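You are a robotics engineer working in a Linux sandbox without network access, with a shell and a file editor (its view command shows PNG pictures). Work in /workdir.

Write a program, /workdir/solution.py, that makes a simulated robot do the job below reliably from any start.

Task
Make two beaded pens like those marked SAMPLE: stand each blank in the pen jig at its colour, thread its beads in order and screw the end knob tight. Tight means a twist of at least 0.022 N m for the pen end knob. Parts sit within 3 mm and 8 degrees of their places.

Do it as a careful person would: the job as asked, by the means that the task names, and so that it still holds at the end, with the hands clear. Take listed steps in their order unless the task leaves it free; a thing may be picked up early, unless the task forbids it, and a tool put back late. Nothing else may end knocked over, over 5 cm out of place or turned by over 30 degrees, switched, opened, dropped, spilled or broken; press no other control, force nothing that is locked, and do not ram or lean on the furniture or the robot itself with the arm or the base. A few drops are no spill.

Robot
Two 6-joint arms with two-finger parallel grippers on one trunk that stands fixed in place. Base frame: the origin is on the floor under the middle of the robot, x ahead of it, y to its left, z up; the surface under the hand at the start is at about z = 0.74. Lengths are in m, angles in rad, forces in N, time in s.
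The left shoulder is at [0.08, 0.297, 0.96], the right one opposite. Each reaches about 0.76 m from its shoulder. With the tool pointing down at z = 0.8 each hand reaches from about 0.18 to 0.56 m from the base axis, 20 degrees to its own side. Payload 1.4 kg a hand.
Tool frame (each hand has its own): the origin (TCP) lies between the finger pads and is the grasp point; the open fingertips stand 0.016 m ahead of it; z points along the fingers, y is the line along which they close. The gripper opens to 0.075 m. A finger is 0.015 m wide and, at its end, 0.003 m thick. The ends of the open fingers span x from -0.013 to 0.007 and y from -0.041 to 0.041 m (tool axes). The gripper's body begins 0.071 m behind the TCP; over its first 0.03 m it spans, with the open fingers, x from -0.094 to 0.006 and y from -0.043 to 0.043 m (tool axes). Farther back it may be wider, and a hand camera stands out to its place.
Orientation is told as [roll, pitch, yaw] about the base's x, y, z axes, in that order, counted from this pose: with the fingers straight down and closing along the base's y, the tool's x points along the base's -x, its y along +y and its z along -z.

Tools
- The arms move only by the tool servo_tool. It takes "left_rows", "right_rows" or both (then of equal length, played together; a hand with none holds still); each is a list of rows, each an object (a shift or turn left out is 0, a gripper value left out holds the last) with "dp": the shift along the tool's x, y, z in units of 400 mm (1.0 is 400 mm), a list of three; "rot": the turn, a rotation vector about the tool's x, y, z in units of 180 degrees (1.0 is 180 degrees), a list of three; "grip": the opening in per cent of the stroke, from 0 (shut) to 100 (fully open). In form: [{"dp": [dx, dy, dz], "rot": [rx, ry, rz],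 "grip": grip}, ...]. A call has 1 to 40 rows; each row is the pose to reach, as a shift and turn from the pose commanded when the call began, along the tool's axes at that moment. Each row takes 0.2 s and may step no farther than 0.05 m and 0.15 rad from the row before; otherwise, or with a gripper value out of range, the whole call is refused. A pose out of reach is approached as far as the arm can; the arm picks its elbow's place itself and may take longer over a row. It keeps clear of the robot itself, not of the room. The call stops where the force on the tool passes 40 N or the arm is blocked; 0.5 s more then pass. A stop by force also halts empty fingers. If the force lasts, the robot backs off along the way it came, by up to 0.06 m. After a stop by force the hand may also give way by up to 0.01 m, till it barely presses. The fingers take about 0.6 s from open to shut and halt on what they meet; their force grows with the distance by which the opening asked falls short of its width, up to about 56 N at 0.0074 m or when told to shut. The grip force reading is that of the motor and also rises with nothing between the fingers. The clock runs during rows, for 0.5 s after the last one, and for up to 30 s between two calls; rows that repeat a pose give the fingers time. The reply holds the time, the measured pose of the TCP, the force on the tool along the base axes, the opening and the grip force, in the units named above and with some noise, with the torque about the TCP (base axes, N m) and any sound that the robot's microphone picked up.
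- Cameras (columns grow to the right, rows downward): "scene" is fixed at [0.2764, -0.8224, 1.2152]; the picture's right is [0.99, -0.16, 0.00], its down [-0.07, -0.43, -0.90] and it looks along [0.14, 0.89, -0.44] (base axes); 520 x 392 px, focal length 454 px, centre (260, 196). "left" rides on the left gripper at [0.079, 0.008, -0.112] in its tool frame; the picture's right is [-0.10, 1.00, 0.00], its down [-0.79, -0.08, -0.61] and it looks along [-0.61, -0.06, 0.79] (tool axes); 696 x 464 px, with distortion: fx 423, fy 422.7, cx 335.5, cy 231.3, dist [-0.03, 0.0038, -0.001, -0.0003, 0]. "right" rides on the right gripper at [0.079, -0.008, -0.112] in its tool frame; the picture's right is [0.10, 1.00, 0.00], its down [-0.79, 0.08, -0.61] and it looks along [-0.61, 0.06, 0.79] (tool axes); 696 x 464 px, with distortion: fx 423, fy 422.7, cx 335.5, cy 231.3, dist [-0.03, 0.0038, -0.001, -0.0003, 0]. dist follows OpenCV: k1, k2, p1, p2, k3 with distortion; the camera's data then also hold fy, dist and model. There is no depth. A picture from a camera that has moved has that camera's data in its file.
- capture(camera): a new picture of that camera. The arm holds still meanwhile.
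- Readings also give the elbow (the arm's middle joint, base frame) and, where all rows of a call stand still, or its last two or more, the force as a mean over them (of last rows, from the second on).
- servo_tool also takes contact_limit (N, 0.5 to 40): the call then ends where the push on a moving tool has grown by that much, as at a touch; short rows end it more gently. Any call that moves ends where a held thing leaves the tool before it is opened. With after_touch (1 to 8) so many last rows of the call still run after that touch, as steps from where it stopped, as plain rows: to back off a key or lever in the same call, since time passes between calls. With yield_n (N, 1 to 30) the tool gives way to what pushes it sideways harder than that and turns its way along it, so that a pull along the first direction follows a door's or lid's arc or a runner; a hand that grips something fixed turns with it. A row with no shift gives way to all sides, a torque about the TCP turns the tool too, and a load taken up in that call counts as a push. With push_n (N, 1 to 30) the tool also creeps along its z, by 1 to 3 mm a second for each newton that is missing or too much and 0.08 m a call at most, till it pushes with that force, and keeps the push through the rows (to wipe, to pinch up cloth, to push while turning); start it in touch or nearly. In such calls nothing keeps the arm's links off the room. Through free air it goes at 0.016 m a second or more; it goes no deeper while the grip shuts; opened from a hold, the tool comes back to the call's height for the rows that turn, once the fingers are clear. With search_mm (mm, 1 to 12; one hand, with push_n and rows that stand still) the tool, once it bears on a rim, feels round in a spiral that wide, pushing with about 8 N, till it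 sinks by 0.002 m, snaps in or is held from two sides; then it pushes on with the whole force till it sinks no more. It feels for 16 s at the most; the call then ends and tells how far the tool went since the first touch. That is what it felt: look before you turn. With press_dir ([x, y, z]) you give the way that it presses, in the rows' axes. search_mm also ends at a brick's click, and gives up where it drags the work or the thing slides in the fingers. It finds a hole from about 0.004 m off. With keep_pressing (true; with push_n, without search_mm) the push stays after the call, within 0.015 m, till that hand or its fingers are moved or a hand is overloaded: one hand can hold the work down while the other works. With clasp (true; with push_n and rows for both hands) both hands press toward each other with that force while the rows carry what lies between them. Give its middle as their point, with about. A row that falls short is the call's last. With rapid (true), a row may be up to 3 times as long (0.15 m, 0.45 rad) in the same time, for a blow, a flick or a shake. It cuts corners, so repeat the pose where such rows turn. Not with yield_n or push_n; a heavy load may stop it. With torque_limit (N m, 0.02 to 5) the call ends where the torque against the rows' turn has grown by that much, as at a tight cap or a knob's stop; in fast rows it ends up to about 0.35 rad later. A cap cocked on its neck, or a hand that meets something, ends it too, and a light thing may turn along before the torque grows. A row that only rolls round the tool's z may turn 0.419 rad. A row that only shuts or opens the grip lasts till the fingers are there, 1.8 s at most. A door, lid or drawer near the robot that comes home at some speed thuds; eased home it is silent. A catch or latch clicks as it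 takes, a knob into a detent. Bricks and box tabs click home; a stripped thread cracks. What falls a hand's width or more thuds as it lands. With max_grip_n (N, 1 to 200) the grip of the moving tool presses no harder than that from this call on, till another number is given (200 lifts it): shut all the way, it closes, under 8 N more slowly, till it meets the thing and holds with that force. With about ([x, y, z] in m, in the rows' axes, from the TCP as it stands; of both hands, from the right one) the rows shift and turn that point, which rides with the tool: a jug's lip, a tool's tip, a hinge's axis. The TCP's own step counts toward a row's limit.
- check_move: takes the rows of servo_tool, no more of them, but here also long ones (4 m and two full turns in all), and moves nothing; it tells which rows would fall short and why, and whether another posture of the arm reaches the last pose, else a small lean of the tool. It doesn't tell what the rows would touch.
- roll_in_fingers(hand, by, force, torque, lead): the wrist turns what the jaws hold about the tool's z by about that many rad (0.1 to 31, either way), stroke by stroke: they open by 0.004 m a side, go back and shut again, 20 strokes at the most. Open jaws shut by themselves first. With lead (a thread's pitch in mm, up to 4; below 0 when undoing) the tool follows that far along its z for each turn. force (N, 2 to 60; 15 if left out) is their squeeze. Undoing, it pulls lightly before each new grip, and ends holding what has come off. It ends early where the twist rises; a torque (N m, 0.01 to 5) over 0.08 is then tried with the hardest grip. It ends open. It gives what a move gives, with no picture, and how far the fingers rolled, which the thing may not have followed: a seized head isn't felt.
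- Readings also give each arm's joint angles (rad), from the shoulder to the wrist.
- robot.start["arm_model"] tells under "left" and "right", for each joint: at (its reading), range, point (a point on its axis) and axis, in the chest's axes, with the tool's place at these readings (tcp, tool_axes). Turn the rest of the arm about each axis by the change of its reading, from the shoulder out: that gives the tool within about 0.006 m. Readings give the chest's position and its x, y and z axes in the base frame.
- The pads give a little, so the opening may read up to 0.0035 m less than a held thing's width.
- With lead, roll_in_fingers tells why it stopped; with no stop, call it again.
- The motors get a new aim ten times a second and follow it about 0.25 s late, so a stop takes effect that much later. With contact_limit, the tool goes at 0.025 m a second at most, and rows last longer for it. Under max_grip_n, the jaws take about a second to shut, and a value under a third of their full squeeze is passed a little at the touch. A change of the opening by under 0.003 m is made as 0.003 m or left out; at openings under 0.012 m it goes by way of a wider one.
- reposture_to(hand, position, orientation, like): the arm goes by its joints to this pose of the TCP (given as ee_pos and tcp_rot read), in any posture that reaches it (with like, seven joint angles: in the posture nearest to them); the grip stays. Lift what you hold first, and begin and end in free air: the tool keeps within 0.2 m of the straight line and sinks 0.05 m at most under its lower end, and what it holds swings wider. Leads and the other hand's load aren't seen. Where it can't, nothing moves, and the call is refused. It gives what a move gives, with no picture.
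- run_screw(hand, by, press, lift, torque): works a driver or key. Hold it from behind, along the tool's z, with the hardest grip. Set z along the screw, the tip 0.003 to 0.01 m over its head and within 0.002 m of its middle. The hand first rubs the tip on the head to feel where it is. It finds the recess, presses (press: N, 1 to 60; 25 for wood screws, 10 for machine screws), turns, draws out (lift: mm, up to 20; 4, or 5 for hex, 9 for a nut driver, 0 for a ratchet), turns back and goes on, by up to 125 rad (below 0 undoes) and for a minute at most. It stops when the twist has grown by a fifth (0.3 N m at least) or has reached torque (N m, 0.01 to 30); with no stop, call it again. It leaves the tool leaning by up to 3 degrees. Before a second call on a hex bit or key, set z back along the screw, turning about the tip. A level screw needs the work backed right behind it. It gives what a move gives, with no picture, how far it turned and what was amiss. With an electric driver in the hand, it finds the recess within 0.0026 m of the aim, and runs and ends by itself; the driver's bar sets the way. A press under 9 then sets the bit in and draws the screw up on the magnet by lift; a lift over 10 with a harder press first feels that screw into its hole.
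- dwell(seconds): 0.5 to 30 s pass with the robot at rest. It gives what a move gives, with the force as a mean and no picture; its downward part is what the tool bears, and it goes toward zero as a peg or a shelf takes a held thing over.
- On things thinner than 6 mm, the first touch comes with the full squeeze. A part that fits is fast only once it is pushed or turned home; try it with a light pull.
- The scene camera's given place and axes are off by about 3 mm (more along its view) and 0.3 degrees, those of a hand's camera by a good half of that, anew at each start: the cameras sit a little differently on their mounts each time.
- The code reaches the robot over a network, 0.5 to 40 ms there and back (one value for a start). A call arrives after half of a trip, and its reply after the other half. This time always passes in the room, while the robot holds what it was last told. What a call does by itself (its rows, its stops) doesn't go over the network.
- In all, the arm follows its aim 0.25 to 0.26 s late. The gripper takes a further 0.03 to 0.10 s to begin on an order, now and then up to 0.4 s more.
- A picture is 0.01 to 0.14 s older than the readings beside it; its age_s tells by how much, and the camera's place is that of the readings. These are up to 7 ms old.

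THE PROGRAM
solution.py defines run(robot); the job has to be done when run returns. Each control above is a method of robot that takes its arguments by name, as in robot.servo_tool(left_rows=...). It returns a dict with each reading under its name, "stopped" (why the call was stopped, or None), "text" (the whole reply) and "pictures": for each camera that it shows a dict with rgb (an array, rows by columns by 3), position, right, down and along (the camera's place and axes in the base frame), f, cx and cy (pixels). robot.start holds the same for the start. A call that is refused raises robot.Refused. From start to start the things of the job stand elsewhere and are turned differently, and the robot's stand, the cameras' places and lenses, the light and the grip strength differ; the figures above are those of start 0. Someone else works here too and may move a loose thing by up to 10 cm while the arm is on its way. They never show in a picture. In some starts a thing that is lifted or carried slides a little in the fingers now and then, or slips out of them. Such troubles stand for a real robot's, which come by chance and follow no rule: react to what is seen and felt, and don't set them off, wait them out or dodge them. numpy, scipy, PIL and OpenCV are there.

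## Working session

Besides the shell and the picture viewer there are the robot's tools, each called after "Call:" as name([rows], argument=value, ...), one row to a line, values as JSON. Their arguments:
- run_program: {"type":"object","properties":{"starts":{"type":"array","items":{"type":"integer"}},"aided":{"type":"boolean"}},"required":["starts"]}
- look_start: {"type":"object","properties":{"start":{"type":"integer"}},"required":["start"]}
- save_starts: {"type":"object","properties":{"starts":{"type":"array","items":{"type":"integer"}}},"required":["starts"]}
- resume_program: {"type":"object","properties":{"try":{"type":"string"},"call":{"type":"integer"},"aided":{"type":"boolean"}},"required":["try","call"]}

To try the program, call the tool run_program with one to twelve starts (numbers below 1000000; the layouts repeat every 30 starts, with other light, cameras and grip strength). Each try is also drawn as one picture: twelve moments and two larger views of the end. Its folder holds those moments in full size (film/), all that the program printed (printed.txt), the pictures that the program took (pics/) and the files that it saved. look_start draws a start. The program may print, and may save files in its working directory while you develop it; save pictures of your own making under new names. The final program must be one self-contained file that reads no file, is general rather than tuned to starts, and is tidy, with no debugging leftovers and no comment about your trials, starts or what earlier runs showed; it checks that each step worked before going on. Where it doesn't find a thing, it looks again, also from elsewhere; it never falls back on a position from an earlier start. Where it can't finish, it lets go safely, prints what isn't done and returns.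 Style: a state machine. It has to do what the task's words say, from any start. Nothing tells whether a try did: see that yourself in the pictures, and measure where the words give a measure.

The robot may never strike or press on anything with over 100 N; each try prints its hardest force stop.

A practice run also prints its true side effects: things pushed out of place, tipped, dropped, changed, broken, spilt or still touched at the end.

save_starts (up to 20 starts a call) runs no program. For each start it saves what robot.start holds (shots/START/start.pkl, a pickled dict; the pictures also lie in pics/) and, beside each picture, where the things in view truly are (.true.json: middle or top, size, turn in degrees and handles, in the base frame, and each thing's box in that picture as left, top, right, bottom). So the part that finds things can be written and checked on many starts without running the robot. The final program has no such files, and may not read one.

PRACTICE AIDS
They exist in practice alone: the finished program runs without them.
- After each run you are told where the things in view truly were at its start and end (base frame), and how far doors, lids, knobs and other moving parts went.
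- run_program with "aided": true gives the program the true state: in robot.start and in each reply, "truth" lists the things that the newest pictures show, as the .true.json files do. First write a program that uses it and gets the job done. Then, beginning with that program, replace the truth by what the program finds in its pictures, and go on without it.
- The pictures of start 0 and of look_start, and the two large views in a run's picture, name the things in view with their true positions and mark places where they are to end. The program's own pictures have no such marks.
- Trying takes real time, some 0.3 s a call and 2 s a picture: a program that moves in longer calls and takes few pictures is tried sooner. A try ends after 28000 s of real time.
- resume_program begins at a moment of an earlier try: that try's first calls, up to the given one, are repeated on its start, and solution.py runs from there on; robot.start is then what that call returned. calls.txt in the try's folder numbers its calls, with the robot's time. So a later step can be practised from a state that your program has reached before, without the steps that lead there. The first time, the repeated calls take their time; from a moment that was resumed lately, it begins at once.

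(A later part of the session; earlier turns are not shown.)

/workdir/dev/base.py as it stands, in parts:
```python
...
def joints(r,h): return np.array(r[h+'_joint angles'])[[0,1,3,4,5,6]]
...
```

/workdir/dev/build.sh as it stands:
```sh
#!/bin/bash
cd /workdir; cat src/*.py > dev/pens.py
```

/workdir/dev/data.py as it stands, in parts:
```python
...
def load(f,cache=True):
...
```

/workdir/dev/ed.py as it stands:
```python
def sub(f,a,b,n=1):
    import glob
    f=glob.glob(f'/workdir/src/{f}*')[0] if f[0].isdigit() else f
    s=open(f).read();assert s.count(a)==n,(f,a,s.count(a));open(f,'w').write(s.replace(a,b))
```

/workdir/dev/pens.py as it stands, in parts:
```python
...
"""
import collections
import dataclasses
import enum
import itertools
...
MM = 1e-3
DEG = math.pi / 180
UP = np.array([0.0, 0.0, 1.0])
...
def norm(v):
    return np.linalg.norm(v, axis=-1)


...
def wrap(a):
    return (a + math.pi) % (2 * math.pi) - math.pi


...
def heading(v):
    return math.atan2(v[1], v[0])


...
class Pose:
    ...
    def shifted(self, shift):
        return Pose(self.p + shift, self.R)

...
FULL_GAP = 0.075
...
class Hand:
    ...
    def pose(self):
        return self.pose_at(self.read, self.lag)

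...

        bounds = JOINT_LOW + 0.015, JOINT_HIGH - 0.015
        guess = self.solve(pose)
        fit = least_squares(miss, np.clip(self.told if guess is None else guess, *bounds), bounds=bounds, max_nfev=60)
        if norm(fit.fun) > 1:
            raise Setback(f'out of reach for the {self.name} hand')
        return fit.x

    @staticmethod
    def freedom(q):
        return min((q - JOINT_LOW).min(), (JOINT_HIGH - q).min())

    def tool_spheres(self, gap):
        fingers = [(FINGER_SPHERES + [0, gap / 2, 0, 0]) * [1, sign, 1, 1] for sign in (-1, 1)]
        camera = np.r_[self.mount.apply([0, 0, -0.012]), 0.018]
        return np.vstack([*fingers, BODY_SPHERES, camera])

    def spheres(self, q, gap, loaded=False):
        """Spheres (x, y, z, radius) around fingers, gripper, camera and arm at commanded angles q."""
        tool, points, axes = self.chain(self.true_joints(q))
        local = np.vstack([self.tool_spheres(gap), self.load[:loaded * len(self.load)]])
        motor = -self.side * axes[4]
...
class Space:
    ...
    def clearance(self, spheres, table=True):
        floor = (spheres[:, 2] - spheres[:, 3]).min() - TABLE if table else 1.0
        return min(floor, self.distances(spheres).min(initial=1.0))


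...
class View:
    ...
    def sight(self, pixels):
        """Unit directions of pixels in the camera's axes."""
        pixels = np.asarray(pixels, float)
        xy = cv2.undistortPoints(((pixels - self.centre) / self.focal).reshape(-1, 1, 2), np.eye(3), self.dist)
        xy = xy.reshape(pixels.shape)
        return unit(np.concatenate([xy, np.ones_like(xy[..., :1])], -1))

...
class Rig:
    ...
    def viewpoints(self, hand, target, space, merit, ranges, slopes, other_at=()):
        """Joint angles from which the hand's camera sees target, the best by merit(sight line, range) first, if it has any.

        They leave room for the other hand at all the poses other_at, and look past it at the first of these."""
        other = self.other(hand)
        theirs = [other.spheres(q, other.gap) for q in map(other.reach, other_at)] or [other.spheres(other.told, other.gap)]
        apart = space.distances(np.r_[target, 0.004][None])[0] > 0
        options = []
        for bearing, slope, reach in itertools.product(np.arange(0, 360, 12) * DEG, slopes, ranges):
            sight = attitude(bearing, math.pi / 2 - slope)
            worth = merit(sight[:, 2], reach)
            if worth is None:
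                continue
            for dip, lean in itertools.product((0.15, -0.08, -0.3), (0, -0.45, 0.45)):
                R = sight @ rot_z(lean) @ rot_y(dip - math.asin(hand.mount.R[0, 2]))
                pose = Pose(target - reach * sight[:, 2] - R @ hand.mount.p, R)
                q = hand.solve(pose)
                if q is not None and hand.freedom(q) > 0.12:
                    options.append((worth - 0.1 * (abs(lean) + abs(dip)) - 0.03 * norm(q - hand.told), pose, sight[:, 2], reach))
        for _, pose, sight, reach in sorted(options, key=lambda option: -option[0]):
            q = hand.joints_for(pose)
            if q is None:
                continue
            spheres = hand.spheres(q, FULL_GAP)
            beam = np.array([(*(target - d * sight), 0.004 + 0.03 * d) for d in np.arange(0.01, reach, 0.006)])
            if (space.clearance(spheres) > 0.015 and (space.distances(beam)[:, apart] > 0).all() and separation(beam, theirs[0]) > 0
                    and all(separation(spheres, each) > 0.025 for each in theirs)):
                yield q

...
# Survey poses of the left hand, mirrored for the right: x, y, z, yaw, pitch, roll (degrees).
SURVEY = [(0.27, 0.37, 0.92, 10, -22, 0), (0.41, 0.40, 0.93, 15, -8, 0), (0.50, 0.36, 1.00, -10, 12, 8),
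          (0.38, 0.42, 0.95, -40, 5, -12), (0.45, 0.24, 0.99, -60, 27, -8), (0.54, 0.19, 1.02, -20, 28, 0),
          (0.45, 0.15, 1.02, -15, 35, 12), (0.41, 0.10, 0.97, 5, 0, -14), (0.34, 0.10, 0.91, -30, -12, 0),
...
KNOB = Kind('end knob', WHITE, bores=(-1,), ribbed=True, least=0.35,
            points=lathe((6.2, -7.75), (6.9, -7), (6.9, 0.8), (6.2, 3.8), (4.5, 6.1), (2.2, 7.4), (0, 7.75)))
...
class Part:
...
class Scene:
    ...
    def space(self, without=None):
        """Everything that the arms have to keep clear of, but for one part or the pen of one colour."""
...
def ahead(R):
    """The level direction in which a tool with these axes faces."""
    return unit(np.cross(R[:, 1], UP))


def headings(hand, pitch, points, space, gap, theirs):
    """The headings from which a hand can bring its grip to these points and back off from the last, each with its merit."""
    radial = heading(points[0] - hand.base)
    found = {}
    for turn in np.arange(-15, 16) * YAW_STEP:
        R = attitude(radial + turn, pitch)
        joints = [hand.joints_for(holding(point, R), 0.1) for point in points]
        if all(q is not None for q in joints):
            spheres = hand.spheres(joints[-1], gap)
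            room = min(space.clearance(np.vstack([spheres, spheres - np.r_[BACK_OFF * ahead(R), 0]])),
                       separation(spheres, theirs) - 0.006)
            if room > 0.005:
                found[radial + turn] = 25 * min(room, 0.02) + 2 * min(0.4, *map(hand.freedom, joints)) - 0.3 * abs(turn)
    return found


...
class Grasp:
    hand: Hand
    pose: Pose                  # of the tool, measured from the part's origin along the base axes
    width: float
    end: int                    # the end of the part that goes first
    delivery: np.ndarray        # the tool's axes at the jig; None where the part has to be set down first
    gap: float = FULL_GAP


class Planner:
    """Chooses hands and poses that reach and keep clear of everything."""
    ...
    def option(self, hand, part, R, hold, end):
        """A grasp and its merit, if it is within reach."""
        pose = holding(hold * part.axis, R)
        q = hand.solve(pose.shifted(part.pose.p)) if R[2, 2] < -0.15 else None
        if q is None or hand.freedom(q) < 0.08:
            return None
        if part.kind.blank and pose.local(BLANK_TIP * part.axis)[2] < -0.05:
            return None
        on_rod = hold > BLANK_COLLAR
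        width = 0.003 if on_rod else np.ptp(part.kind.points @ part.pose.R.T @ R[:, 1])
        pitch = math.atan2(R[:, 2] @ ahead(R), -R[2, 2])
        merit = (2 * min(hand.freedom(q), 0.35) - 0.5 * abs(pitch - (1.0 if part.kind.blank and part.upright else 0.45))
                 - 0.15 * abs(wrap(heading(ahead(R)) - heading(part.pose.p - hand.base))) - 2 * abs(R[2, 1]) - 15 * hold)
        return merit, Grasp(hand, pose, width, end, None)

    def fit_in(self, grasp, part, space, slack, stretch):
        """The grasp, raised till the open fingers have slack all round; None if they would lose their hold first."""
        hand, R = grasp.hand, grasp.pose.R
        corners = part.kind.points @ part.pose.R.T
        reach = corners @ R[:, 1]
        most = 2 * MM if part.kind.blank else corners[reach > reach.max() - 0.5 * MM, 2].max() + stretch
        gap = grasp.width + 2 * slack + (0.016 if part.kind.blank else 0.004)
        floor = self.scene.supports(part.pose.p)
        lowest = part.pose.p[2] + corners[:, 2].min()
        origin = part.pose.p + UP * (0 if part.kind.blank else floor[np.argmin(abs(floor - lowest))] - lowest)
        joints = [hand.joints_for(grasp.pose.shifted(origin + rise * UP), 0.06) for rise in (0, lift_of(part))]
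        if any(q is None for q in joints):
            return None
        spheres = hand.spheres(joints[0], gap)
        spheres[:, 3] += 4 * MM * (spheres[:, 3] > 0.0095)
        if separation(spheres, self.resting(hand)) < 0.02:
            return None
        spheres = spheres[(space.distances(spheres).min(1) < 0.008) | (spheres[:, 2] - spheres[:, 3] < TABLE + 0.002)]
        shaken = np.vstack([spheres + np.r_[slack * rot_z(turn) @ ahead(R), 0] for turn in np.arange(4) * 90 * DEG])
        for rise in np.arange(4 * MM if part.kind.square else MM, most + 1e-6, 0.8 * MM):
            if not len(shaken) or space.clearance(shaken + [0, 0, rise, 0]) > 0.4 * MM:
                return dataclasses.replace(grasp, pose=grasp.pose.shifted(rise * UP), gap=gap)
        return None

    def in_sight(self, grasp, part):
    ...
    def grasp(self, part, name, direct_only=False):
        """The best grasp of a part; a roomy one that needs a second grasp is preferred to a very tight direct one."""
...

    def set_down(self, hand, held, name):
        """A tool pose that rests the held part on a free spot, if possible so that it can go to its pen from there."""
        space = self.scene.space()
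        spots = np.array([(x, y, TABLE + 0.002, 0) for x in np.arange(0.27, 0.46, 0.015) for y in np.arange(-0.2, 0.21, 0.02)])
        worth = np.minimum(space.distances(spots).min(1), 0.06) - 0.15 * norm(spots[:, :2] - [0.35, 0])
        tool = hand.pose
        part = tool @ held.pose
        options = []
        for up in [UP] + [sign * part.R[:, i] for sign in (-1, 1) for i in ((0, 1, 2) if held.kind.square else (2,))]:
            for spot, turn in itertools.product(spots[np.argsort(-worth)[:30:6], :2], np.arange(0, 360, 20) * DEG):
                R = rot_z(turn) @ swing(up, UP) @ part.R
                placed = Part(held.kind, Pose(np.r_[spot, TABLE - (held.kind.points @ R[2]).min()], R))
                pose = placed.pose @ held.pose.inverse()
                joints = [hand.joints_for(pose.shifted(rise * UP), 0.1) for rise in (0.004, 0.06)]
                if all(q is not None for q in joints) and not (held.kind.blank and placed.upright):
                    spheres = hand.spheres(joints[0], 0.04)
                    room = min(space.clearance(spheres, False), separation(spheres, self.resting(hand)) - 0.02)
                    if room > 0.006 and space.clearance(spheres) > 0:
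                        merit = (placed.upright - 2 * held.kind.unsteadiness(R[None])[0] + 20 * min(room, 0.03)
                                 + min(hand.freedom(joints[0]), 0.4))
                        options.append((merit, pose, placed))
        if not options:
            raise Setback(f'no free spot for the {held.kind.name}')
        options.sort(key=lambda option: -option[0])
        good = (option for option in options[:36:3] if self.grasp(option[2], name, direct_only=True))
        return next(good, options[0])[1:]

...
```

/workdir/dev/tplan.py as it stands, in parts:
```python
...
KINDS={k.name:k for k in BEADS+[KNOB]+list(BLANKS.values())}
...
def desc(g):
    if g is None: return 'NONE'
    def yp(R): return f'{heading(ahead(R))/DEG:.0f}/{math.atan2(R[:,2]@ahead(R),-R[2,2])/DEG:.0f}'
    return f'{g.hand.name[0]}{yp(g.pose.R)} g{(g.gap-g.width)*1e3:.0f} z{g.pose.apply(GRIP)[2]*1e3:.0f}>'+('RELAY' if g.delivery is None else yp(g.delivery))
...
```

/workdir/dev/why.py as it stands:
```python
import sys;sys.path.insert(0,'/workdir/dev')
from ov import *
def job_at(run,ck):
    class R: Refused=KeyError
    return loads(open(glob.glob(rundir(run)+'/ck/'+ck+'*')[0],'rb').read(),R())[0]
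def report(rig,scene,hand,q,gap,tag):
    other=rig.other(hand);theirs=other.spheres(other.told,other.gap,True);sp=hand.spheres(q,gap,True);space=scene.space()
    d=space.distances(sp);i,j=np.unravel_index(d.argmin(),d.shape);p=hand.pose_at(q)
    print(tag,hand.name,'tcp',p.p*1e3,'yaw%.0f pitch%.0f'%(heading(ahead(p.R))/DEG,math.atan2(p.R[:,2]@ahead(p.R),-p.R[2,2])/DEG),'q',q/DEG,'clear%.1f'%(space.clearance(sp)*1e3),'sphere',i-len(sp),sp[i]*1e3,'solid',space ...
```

```bash
cd /workdir && python - <<'EOF'
import sys;sys.path.insert(0,'dev')
from ed import sub
# ---- arm comfort
sub('20',"""    def tool_spheres(self, gap):""","""    @staticmethod
    def strain(q):
        \"\"\"How far the elbow is stretched beyond the range in which the calibration holds.\"\"\"
        return max(0.0, 50 * DEG - q[2])

    def tool_spheres(self, gap):""")
sub('30',"""                    options.append((worth - 0.1 * (abs(lean) + abs(dip)) - 0.03 * norm(q - hand.told), pose, sight[:, 2], reach))
""","""                    cost = 0.1 * (abs(lean) + abs(dip)) + 0.03 * norm(q - hand.told) + 4 * hand.strain(q)
                    options.append((worth - cost, pose, sight[:, 2], reach))
""")
sub('40',"(0.50, 0.36, 1.00, -10, 12, 8)","(0.485, 0.36, 0.995, -10, 12, 8)")
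sub('40',"(0.54, 0.19, 1.02, -20, 28, 0)","(0.525, 0.19, 1.015, -20, 28, 0)")
sub('70',"""                found[radial + turn] = 25 * min(room, 0.02) + 2 * min(0.4, *map(hand.freedom, joints)) - 0.3 * abs(turn)
""","""                found[radial + turn] = (25 * min(room, 0.02) + 2 * min(0.4, *map(hand.freedom, joints))
                                        - 2 * hand.strain(joints[-1]) - 0.3 * abs(turn))
""")
sub('70',"""        merit = (2 * min(hand.freedom(q), 0.35) - 0.5 * abs(pitch - (1.0 if part.kind.blank and part.upright else 0.45))
                 - 0.15 * abs(wrap(heading(ahead(R)) - heading(part.pose.p - hand.base))) - 2 * abs(R[2, 1]) - 15 * hold)
""","""        merit = (2 * min(hand.freedom(q), 0.35) - 2 * hand.strain(q) - 2 * abs(R[2, 1]) - 15 * hold
                 - 0.5 * abs(pitch - (1.0 if part.kind.blank and part.upright else 0.45))
                 - 0.15 * abs(wrap(heading(ahead(R)) - heading(part.pose.p - hand.base))))
""")
# ---- short grasps, stranded parts
sub('70',"""    gap: float = FULL_GAP
""","""    gap: float = FULL_GAP
    slack: float = 0.0          # the room around the open fingers
""")
sub('70','''        """The grasp, raised till the open fingers have slack all round; None if they would lose their hold first."""
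''','''        """The grasp, raised or drawn back till the open fingers have slack all round; None if they would lose their hold first."""
''')
sub('70',"""        for rise in np.arange(4 * MM if part.kind.square else MM, most + 1e-6, 0.8 * MM):
            if not len(shaken) or space.clearance(shaken + [0, 0, rise, 0]) > 0.4 * MM:
                return dataclasses.replace(grasp, pose=grasp.pose.shifted(rise * UP), gap=gap)
        return None
""","""        for back in (0, 2 * MM, 4 * MM) if grasp.delivery is None else (0,):
            for rise in np.arange(4 * MM if part.kind.square else MM, most + 1e-6, 0.8 * MM):
                shift = rise * UP - back * ahead(R)
                if ((most - stretch) * UP - shift) @ R[:, 2] > stretch:
                    break
                if not len(shaken) or space.clearance(shaken + np.r_[shift, 0]) > 0.4 * MM:
                    return dataclasses.replace(grasp, pose=grasp.pose.shifted(shift), gap=gap, slack=slack)
        return None
""")
sub('70',"""    def set_down(self, hand, held, name):
""","""    def hemmed_in(self, part, name, recipes):
        \"\"\"Whether the finished pens would leave the fingers too little room for a part, and less than there is now.\"\"\"
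        finished = copy.copy(self.scene)
        finished.pens = {name: recipe[:-1] for name, recipe in recipes.items()}
        later = Planner(self.rig, finished).grasp(part, name)
        if later and later.slack > 2 * MM:
            return False
        now = self.grasp(part, name)
        return bool(now) and (not later or later.slack < now.slack)

    def set_down(self, hand, held, name):
""")
sub('00',"import collections\n","import collections\nimport copy\n")
EOF
sh dev/build.sh; cat > dev/tplan2.py <<'EOF'
from why import *
import tplan,time
def scenes():
    for n in (0,1,2,5,8,10,11,16,17,18,22,28):
        sc,parts=pickle.load(open(f'/workdir/tmp/scene{n}.pkl','rb'));sc.parts=[Part(tplan.KINDS[k],p,q) for k,p,q in parts];yield n,sc
    for d in sorted(glob.glob('/workdir/runs/0[2-9]*/ck')):
        if d.split('/')[-2]<'028': continue
        f=sorted(glob.glob(d+'/*_choose.pkl'),key=lambda f:int(os.path.basename(f).split('_')[0]))
        if f: yield d.split('/')[-2],job_at(d.split('/')[-2],os.path.basename(f[0])).scene
REC={n:[tplan.KINDS[k] for k in r] for n,r in tplan.REC.items()}
if __name__=='__main__':
  for n,sc in scenes():
    if len(sys.argv)>1 and str(n) not in sys.argv[1:]: continue
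    pl=Planner(tplan.R(),sc);t0=time.time();out=[]
    for p in sc.parts:
        name=next((n for n in REC if p.kind in REC[n]),None)
        if p.kind.blank: out.append(tplan.desc(pl.grasp(p,p.kind.name.split()[0])))
        elif name and p.quality>(1 if p.kind is not KNOB else .7) and norm(p.pose.p[:2]-[.5,-.05])<.42:
            if pl.hemmed_in(p,name,REC): out.append(f'HEM {p.kind.name} {p.pose.p*1e3} '+tplan.desc(pl.grasp(p,name)))
    print(n,'t%.0f'%(time.time()-t0),' | '.join(out),flush=True)
EOF
cd dev; python tplan2.py
```

```text
0 t7 l10/55 g26 z24>-35/55 | l-10/55 g26 z24>-41/55
1 t8 r30/55 g26 z24>29/55 | l-20/55 g26 z24>-44/55
2 t6 r30/55 g26 z24>29/55 | l-20/55 g26 z24>-44/55
5 t6 r30/60 g26 z24>29/60 | l-20/55 g26 z24>-44/55
8 t7 l-20/55 g26 z24>-39/55 | l-20/60 g26 z24>-44/60
10 t6 r30/60 g26 z24>34/60 | l-20/55 g26 z24>-41/55
11 t8 l-30/60 g26 z24>-35/60 | l-20/55 g26 z24>-41/55
16 t8 l-20/55 g26 z24>-35/55 | l-20/55 g26 z24>-41/55
17 t5 r20/55 g26 z24>24/55 | l-20/65 g26 z24>-47/65
18 t45 r30/55 g26 z24>29/55 | l-30/55 g26 z24>-44/55
22 t7 r30/55 g26 z24>29/55 | r30/55 g26 z24>22/55
28 t7 l-30/55 g26 z24>-43/55 | l-20/55 g26 z24>-47/55
028_start3 t7 r30/55 g26 z24>24/55 | l-20/55 g26 z24>-47/55
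028_start4 t6 r30/55 g26 z24>34/55 | l-20/55 g26 z24>-41/55
028_start7 t22 r30/55 g26 z24>34/55 | l-20/55 g26 z24>-41/55 | HEM green ball [565.76 -21.61 747.  ] r0/30 g14 z1>27/30
028_start9 t7 r20/55 g26 z24>24/55 | r0/70 g26 z24>16/70
```

```bash
cd /workdir && git status 2>/dev/null | head -1; grep -n "hemmed_in\|def strain" src/*.py; cd dev; cat > /tmp/t.py <<'EOF'
import sys;sys.path.insert(0,'/workdir/dev')
from tplan2 import *
for n,sc in scenes():
    if str(n) not in ('18','028_start4','16'): continue
    pl=Planner(tplan.R(),sc)
    p=next(p for p in sc.parts if p.kind.name==('green ball' if '028' in str(n) else 'white barrel'))
    print(n,p.pose.p*1e3,p.axis,[(round(s.x,4),round(s.y,4),s.length,s.width,round(s.yaw/DEG)) for s in sc.fixtures[2:4]])
    t=time.time();print('  now',tplan.desc(pl.grasp(p,'teal')),time.time()-t)
    f=copy.copy(sc);f.pens={k:r[:-1] for k,r in REC.items()};print('  later',tplan.desc(Planner(tplan.R(),f).grasp(p,'teal')))
EOF
python /tmp/t.py
```

```text
src/20_arm.py:155:    def strain(q):
src/70_plan.py:203:    def hemmed_in(self, part, name, recipes):
16 [575.22 -82.77 748.15] [0. 0. 1.] [(np.float64(0.4975), np.float64(-0.0404), 0.13, 0.06, 90), (np.float64(0.4975), np.float64(-0.0404), 0.17, 0.02, 90)]
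  now r30/25 g14 z1>27/25 0.45131707191467285
  later r70/30 g14 z3>27/30
18 [ 458.43 -143.8   747.11] [ 0. -1.  0.] [(np.float64(0.4967), np.float64(-0.0892), 0.13, 0.06, 90), (np.float64(0.4967), np.float64(-0.0892), 0.17, 0.02, 90)]
  now r0/40 g7 z1>RELAY 3.1724941730499268
  later r0/45 g7 z1>RELAY
028_start4 [545.22 -14.03 749.19] [0. 0. 1.] [(np.float64(0.4974), np.float64(-0.0407), 0.13, 0.06, 90), (np.float64(0.4974), np.float64(-0.0407), 0.17, 0.02, 90)]
  now NONE 7.273669719696045
  later NONE
```

```bash
cd /workdir && ls src dev && wc -l src/* && cat src/00_head* src/10_geom* src/20_arm*
```

```text
dev:
__pycache__
base.py
build.sh
collect2.py
crop.py
data.py
ed.py
errs.py
errs2.py
go.sh
kfit.py
lg.sh
m.py
mont.py
ov.py
pens.py
recon.py
reheld.py
sfm.py
sfm2.py
sfm2show.py
tfix.py
tloc.py
tplan.py
tplan2.py
trace_dev.py
tscene.py
why.py
xp.py

src:
00_head.py
10_geom.py
20_arm.py
30_rig.py
40_calib.py
50_parts.py
60_scene.py
70_plan.py
75_look.py
80_job.py
    32 src/00_head.py
   100 src/10_geom.py
   234 src/20_arm.py
   291 src/30_rig.py
   134 src/40_calib.py
   279 src/50_parts.py
   322 src/60_scene.py
   265 src/70_plan.py
   109 src/75_look.py
   523 src/80_job.py
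  2289 total
"""Make two beaded pens: stand the blanks in the jig, thread the beads, screw the knobs on.

The arms calibrate themselves from their own pictures, find every part by fitting
its shape to what the cameras show, and line parts up with the rod while one hand
holds the part and the other hand's camera watches from the side.
"""
import collections
import copy
import dataclasses
import enum
import itertools
import math
from dataclasses import dataclass

import cv2
import numpy as np
from scipy import ndimage
from scipy.optimize import least_squares
from scipy.sparse.csgraph import shortest_path
from scipy.spatial.distance import cdist
from scipy.spatial.transform import Rotation

MM = 1e-3
DEG = math.pi / 180
UP = np.array([0.0, 0.0, 1.0])
TABLE = 0.74


class Setback(Exception):
    """A step did not work out and has to be tried again or given up."""


# ---------------------------------------------------------------- geometry

def rot_x(a):
    c, s = math.cos(a), math.sin(a)
    return np.array([[1, 0, 0], [0, c, -s], [0, s, c]])


def rot_y(a):
    c, s = math.cos(a), math.sin(a)
    return np.array([[c, 0, s], [0, 1, 0], [-s, 0, c]])


def rot_z(a):
    c, s = math.cos(a), math.sin(a)
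    return np.array([[c, -s, 0], [s, c, 0], [0, 0, 1]])


def rot_exp(vector):
    return cv2.Rodrigues(np.asarray(vector, float))[0]


def rot_log(matrix):
    return Rotation.from_matrix(matrix).as_rotvec()


def norm(v):
    return np.linalg.norm(v, axis=-1)


def unit(v):
    v = np.asarray(v, float)
    return v / np.maximum(norm(v), 1e-12)[..., None]


def angle_between(a, b):
    return math.acos(np.clip(unit(a) @ unit(b), -1, 1))


def swing(a, b):
    """The smallest rotation that takes direction a to direction b."""
    axis = np.cross(a, b)
    if norm(axis) < 1e-9:
        axis = np.cross(a, [0.3, 0.5, 0.8])
    return rot_exp(unit(axis) * angle_between(a, b))


def wrap(a):
    return (a + math.pi) % (2 * math.pi) - math.pi


def level(v):
    return np.array([v[0], v[1], 0.0])


def heading(v):
    return math.atan2(v[1], v[0])


def intersect(origins, directions):
    """The point nearest to a bundle of rays."""
    d = unit(directions)
    across = np.eye(3) - d[:, :, None] * d[:, None, :]
    return np.linalg.solve(across.sum(0) + 1e-9 * np.eye(3), np.einsum('nij,nj->i', across, origins))


@dataclass
class Pose:
    p: np.ndarray
    R: np.ndarray

    def __matmul__(self, other):
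        return Pose(self.p + self.R @ other.p, self.R @ other.R)

    def inverse(self):
        return Pose(-self.R.T @ self.p, self.R.T)

    def apply(self, points):
        return np.asarray(points) @ self.R.T + self.p

    def local(self, points):
        return (np.asarray(points) - self.p) @ self.R

    def shifted(self, shift):
        return Pose(self.p + shift, self.R)

    def turned(self, R, about):
        return Pose(about + R @ (self.p - about), R @ self.R)

    def toward(self, other, t):
        return Pose(self.p + t * (other.p - self.p), self.R @ rot_exp(t * rot_log(self.R.T @ other.R)))


FINGERS_DOWN = np.diag([-1.0, 1.0, -1.0])


def attitude(yaw, pitch, roll=0.0):
    """Tool axes for fingers that point down, raised by pitch toward the heading yaw."""
    return rot_z(yaw) @ rot_y(-pitch) @ rot_x(roll) @ FINGERS_DOWN


# ---------------------------------------------------------------- arm model

JOINT_LOW = np.array([-2.583, -1.536, 0.26, -1.536, 0.035, -2.059])
JOINT_HIGH = np.array([3.019, 2.059, 3.054, 1.536, 3.107, 2.059])
UPPER_ARM = 0.264
FOREARM = np.array([-0.06, 0.0, 0.245])
WRIST_LINK = 0.074
WRIST_TO_TCP = np.array([0.044, 0.0, 0.1663])
JOINT_SAG = np.array([0.0, 0.04, 0.04, 0.45, 0.55, 0.0]) * DEG      # per N m of gravity load
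JOINT_PLAY = np.array([0.11, 0.0, 0.0, 0.09, 0.09, 0.0]) * DEG
CAMERA_TURN = {'left': [-0.49604, -0.54753, 1.60175], 'right': [-0.53352, -0.48400, 1.41570]}
FULL_GAP = 0.075
FINGER_TIP = 0.0153
GRIP = np.array([0.001, 0.0, 0.0095])       # where a held part sits between the pads
# Sections through a finger in tool axes: z, x of the back edge, x of the front edge, thickness.
FINGER_SECTIONS = np.array([[FINGER_TIP, -0.0058, 0.006, 0.0028], [-0.011, -0.0262, 0.006, 0.0073],
                            [-0.035, -0.050, 0.007, 0.022], [-0.052, -0.094, 0.007, 0.035],
                            [-0.062, -0.094, 0.007, 0.035]])


def finger_corners(gap, sign, first=0, last=None):
    return np.array([[x, sign * (gap / 2 + y), z] for z, back, front, thick in FINGER_SECTIONS[first:last]
                     for x in (back, front) for y in (0, thick)])


def finger_spheres():
    """Spheres (x, y from the pad, z, radius) that fill one finger."""
    spheres = []
    for z in (0.0141, 0.0115, 0.0085, 0.005, 0.001, -0.0035, -0.009, -0.015, -0.022, -0.031, -0.042, -0.054):
        back, front, thick = (np.interp(-z, -FINGER_SECTIONS[:, 0], FINGER_SECTIONS[:, i]) for i in (1, 2, 3))
        radius = min(thick / 2, 0.009)
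        count = math.ceil((front - back - 2 * radius) / (1.8 * radius)) + 1
        for x in np.linspace(back + radius, front - radius, count):
            spheres += [(x, y, z, radius) for y in {radius, thick - radius}]
    return np.array(spheres)


FINGER_SPHERES = finger_spheres()
BODY_SPHERES = np.array([(x, y, -0.075, 0.016) for x in (-0.08, -0.055, -0.03, -0.005) for y in (-0.035, 0, 0.035)]
                        + [(-0.044, 0, z, 0.032) for z in (-0.11, -0.14, -0.17)]
                        + [(x, 0, -0.12, 0.01) for x in (0.0, 0.02, 0.04, 0.06)])


class Hand:
    """One arm: its kinematics, its calibration and what it was last told and last read."""

    def __init__(self, name, chest):
        self.name = name
        self.side = 1 if name == 'left' else -1
        self.base = np.array([0.06, 0.3 * self.side, 0.0]) + chest
        self.tool_at_zero = np.array([[1.0, 0, 0], [0, 0, -self.side], [0, self.side, 0]])
        self.mount = Pose(np.array([0.079, 0.0078 * self.side, -0.1124]), rot_exp(CAMERA_TURN[name]))
        self.offsets = np.zeros(6)      # true minus read zero of each joint
        self.shift = np.zeros(3)        # true minus read place of the whole arm
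        self.gain = np.ones(3)          # takes the colour cast out of its camera's pictures
        self.lag = 0.0          # the side of its play on which the first joint rests
        self.told = None        # commanded joint angles
        self.read = None        # joint angles that the motors report
        self.gap = FULL_GAP
        self.rest = self.solve(Pose(np.array([0.29, 0.33 * self.side, 1.0]), attitude(0, 0.3)))
        self.load = np.zeros((0, 4))    # spheres, in tool axes, around what the fingers hold

    def chain(self, q):
        """The tool pose, and a point on and the direction of each joint's axis."""
        plane = rot_z(-self.side * q[0])
        link = plane @ rot_y(q[1] + q[2] + q[3])
        shoulder = self.base + 0.02 * plane[:, 0]
        elbow = shoulder + plane @ rot_y(q[1])[:, 2] * UPPER_ARM
        knuckle = elbow + plane @ rot_y(q[1] + q[2]) @ FOREARM
        wrist = knuckle + link[:, 2] * WRIST_LINK
        flange = link @ rot_x(-self.side * q[4])
        R = flange @ rot_y(q[5]) @ self.tool_at_zero
        points = np.array([self.base, shoulder, elbow, knuckle, wrist, wrist])
        axes = np.array([-self.side * UP, *[plane[:, 1]] * 3, -self.side * link[:, 0], flange[:, 1]])
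        return Pose(wrist + R @ WRIST_TO_TCP, R), points, axes

    def solve(self, pose):
        """Joint angles of the ideal arm for a tool pose; None out of reach."""
        wrist = pose.p - pose.R @ WRIST_TO_TCP - self.base
        azimuth = heading(wrist)
        R = rot_z(-azimuth) @ pose.R
        yaw = math.acos(min(1.0, max(-1.0, -self.side * R[1, 2])))
        pitch = (math.atan2(R[0, 2], R[2, 2]) + 1) % (2 * math.pi) - 1
        out = math.hypot(wrist[0], wrist[1]) - 0.02 - WRIST_LINK * math.sin(pitch)
        high = wrist[2] - WRIST_LINK * math.cos(pitch)
        forearm = math.hypot(FOREARM[0], FOREARM[2])
        cosine = (out ** 2 + high ** 2 - UPPER_ARM ** 2 - forearm ** 2) / (2 * UPPER_ARM * forearm)
        if abs(cosine) > 1:
            return None
        bend = math.acos(cosine)
        shoulder = math.atan2(out, high) - math.atan2(forearm * math.sin(bend), UPPER_ARM + forearm * cosine)
        elbow = bend - math.atan2(FOREARM[0], FOREARM[2])
        rest = (rot_y(pitch) @ rot_x(-self.side * yaw)).T @ R @ self.tool_at_zero.T
        return np.array([-self.side * azimuth, shoulder, elbow, pitch - shoulder - elbow, yaw,
                         math.atan2(rest[0, 2], rest[0, 0])])

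    def error(self, q):
        """True minus read joint angles: the zero offsets and the give under gravity."""
        tool, points, axes = self.chain(q)
        masses = np.array([1.3, 1.0, 0.45, 1.1])
        centres = np.array([points[1:3].mean(0), points[2:4].mean(0), points[3:5].mean(0),
                            points[4] + 0.058 * tool.R[:, 2]])
        load = np.zeros(6)
        for j in range(1, 5):
            lever = masses[j - 1:] @ (centres[j - 1:] - points[j])
            load[j] = 9.81 * (axes[j, 1] * lever[0] - axes[j, 0] * lever[1])
        return self.offsets + JOINT_SAG * load + JOINT_PLAY * np.tanh(load / 0.05)

    def true_joints(self, q, lag=0.0):
        true = q + self.error(q)
        true[0] -= lag * JOINT_PLAY[0]
        return true

    def pose_at(self, q, lag=0.0):
        return self.chain(self.true_joints(q, lag))[0].shifted(self.shift)

    @property
    def pose(self):
        return self.pose_at(self.read, self.lag)

    @property
    def aim(self):
        return self.pose_at(self.told)

    def joints_for(self, pose, margin=0.03):
        """The joint angles to command so that the tool truly gets there; None out of reach."""
        q = self.solve(pose.shifted(-self.shift))
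        if q is None:
            return None
        q = q - self.error(q)
        return q if self.freedom(q) > margin else None

    def reach(self, pose):
        """Like joints_for, but at the end of a joint's range the tool may lean a little about its grip."""
        q = self.joints_for(pose, 0.015)
        if q is not None:
            return q

        def miss(q):
            tool = self.pose_at(q)
            return np.r_[(tool.apply(GRIP) - pose.apply(GRIP)) / (0.3 * MM), rot_log(tool.R.T @ pose.R) / (8 * DEG)]

        bounds = JOINT_LOW + 0.015, JOINT_HIGH - 0.015
        guess = self.solve(pose)
        fit = least_squares(miss, np.clip(self.told if guess is None else guess, *bounds), bounds=bounds, max_nfev=60)
        if norm(fit.fun) > 1:
            raise Setback(f'out of reach for the {self.name} hand')
        return fit.x

    @staticmethod
    def freedom(q):
        return min((q - JOINT_LOW).min(), (JOINT_HIGH - q).min())

    @staticmethod
    def strain(q):
        """How far the elbow is stretched beyond the range in which the calibration holds."""
        return max(0.0, 50 * DEG - q[2])

    def tool_spheres(self, gap):
        fingers = [(FINGER_SPHERES + [0, gap / 2, 0, 0]) * [1, sign, 1, 1] for sign in (-1, 1)]
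        camera = np.r_[self.mount.apply([0, 0, -0.012]), 0.018]
        return np.vstack([*fingers, BODY_SPHERES, camera])

    def spheres(self, q, gap, loaded=False):
        """Spheres (x, y, z, radius) around fingers, gripper, camera and arm at commanded angles q."""
        tool, points, axes = self.chain(self.true_joints(q))
        local = np.vstack([self.tool_spheres(gap), self.load[:loaded * len(self.load)]])
        motor = -self.side * axes[4]
        links = [(*(points[4] + d * motor), 0.037) for d in (0.045, 0.07)]
        for a, b, count, radius in ((4, 3, 3, 0.04), (3, 2, 8, 0.045), (2, 1, 6, 0.05)):
            links += [(*point, radius) for point in np.linspace(points[a], points[b], count)[1:]]
        return np.vstack([np.c_[tool.apply(local[:, :3]), local[:, 3]], links]) + np.r_[self.shift, 0]


@dataclass
class Solid:
    """An upright box, grown sideways by a radius; with no length and width it is a cylinder."""
    x: float
    y: float
    low: float
    high: float
    radius: float = 0.0
    length: float = 0.0
    width: float = 0.0
    yaw: float = 0.0

    @classmethod
    def around(cls, points):
        (x, y), (length, width), degrees = cv2.minAreaRect(np.float32(points[:, :2]))
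        return cls(x, y, points[:, 2].min(), points[:, 2].max(), 0.0, length, width, degrees * DEG)

    @property
    def frame(self):
        return Pose(np.array([self.x, self.y, (self.low + self.high) / 2]), rot_z(self.yaw))

    @property
    def halves(self):
        return np.array([self.length / 2 + self.radius, self.width / 2 + self.radius, (self.high - self.low) / 2])

    @property
    def corners(self):
        return self.frame.apply(np.array(list(itertools.product((-1, 1), repeat=3))) * self.halves)

    def may_hide(self, point, eye):
        """False where the point and the eye lie outside the same face."""
        a, b = self.frame.local([point, eye])
        return not ((np.minimum(abs(a), abs(b)) > self.halves) & (a * b > 0)).any()


class Space:
    """The table and the solids on it."""

    def __init__(self, solids=()):
        rows = [(s.x, s.y, s.low, s.high, s.radius, s.length / 2, s.width / 2, s.yaw) for s in solids]
        self.solids = np.array(rows).reshape(-1, 8)

    def distances(self, spheres):
        """How far each sphere is from each solid."""
        x, y, low, high, radius, length, width, yaw = self.solids.T
        dx, dy, z = spheres[:, :1] - x, spheres[:, 1:2] - y, spheres[:, 2:3]
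        along, across = abs(dx * np.cos(yaw) + dy * np.sin(yaw)) - length, abs(dy * np.cos(yaw) - dx * np.sin(yaw)) - width
        side = np.hypot(np.maximum(along, 0), np.maximum(across, 0)) + np.minimum(np.maximum(along, across), 0) - radius
        over = np.maximum(z - high, low - z)
        return np.hypot(np.maximum(side, 0), np.maximum(over, 0)) + np.minimum(np.maximum(side, over), 0) - spheres[:, 3:]

    def clearance(self, spheres, table=True):
        floor = (spheres[:, 2] - spheres[:, 3]).min() - TABLE if table else 1.0
        return min(floor, self.distances(spheres).min(initial=1.0))


def separation(a, b):
    """The smallest gap between two sets of spheres."""
    return (cdist(a[:, :3], b[:, :3]) - a[:, 3:] - b[:, 3]).min()
```

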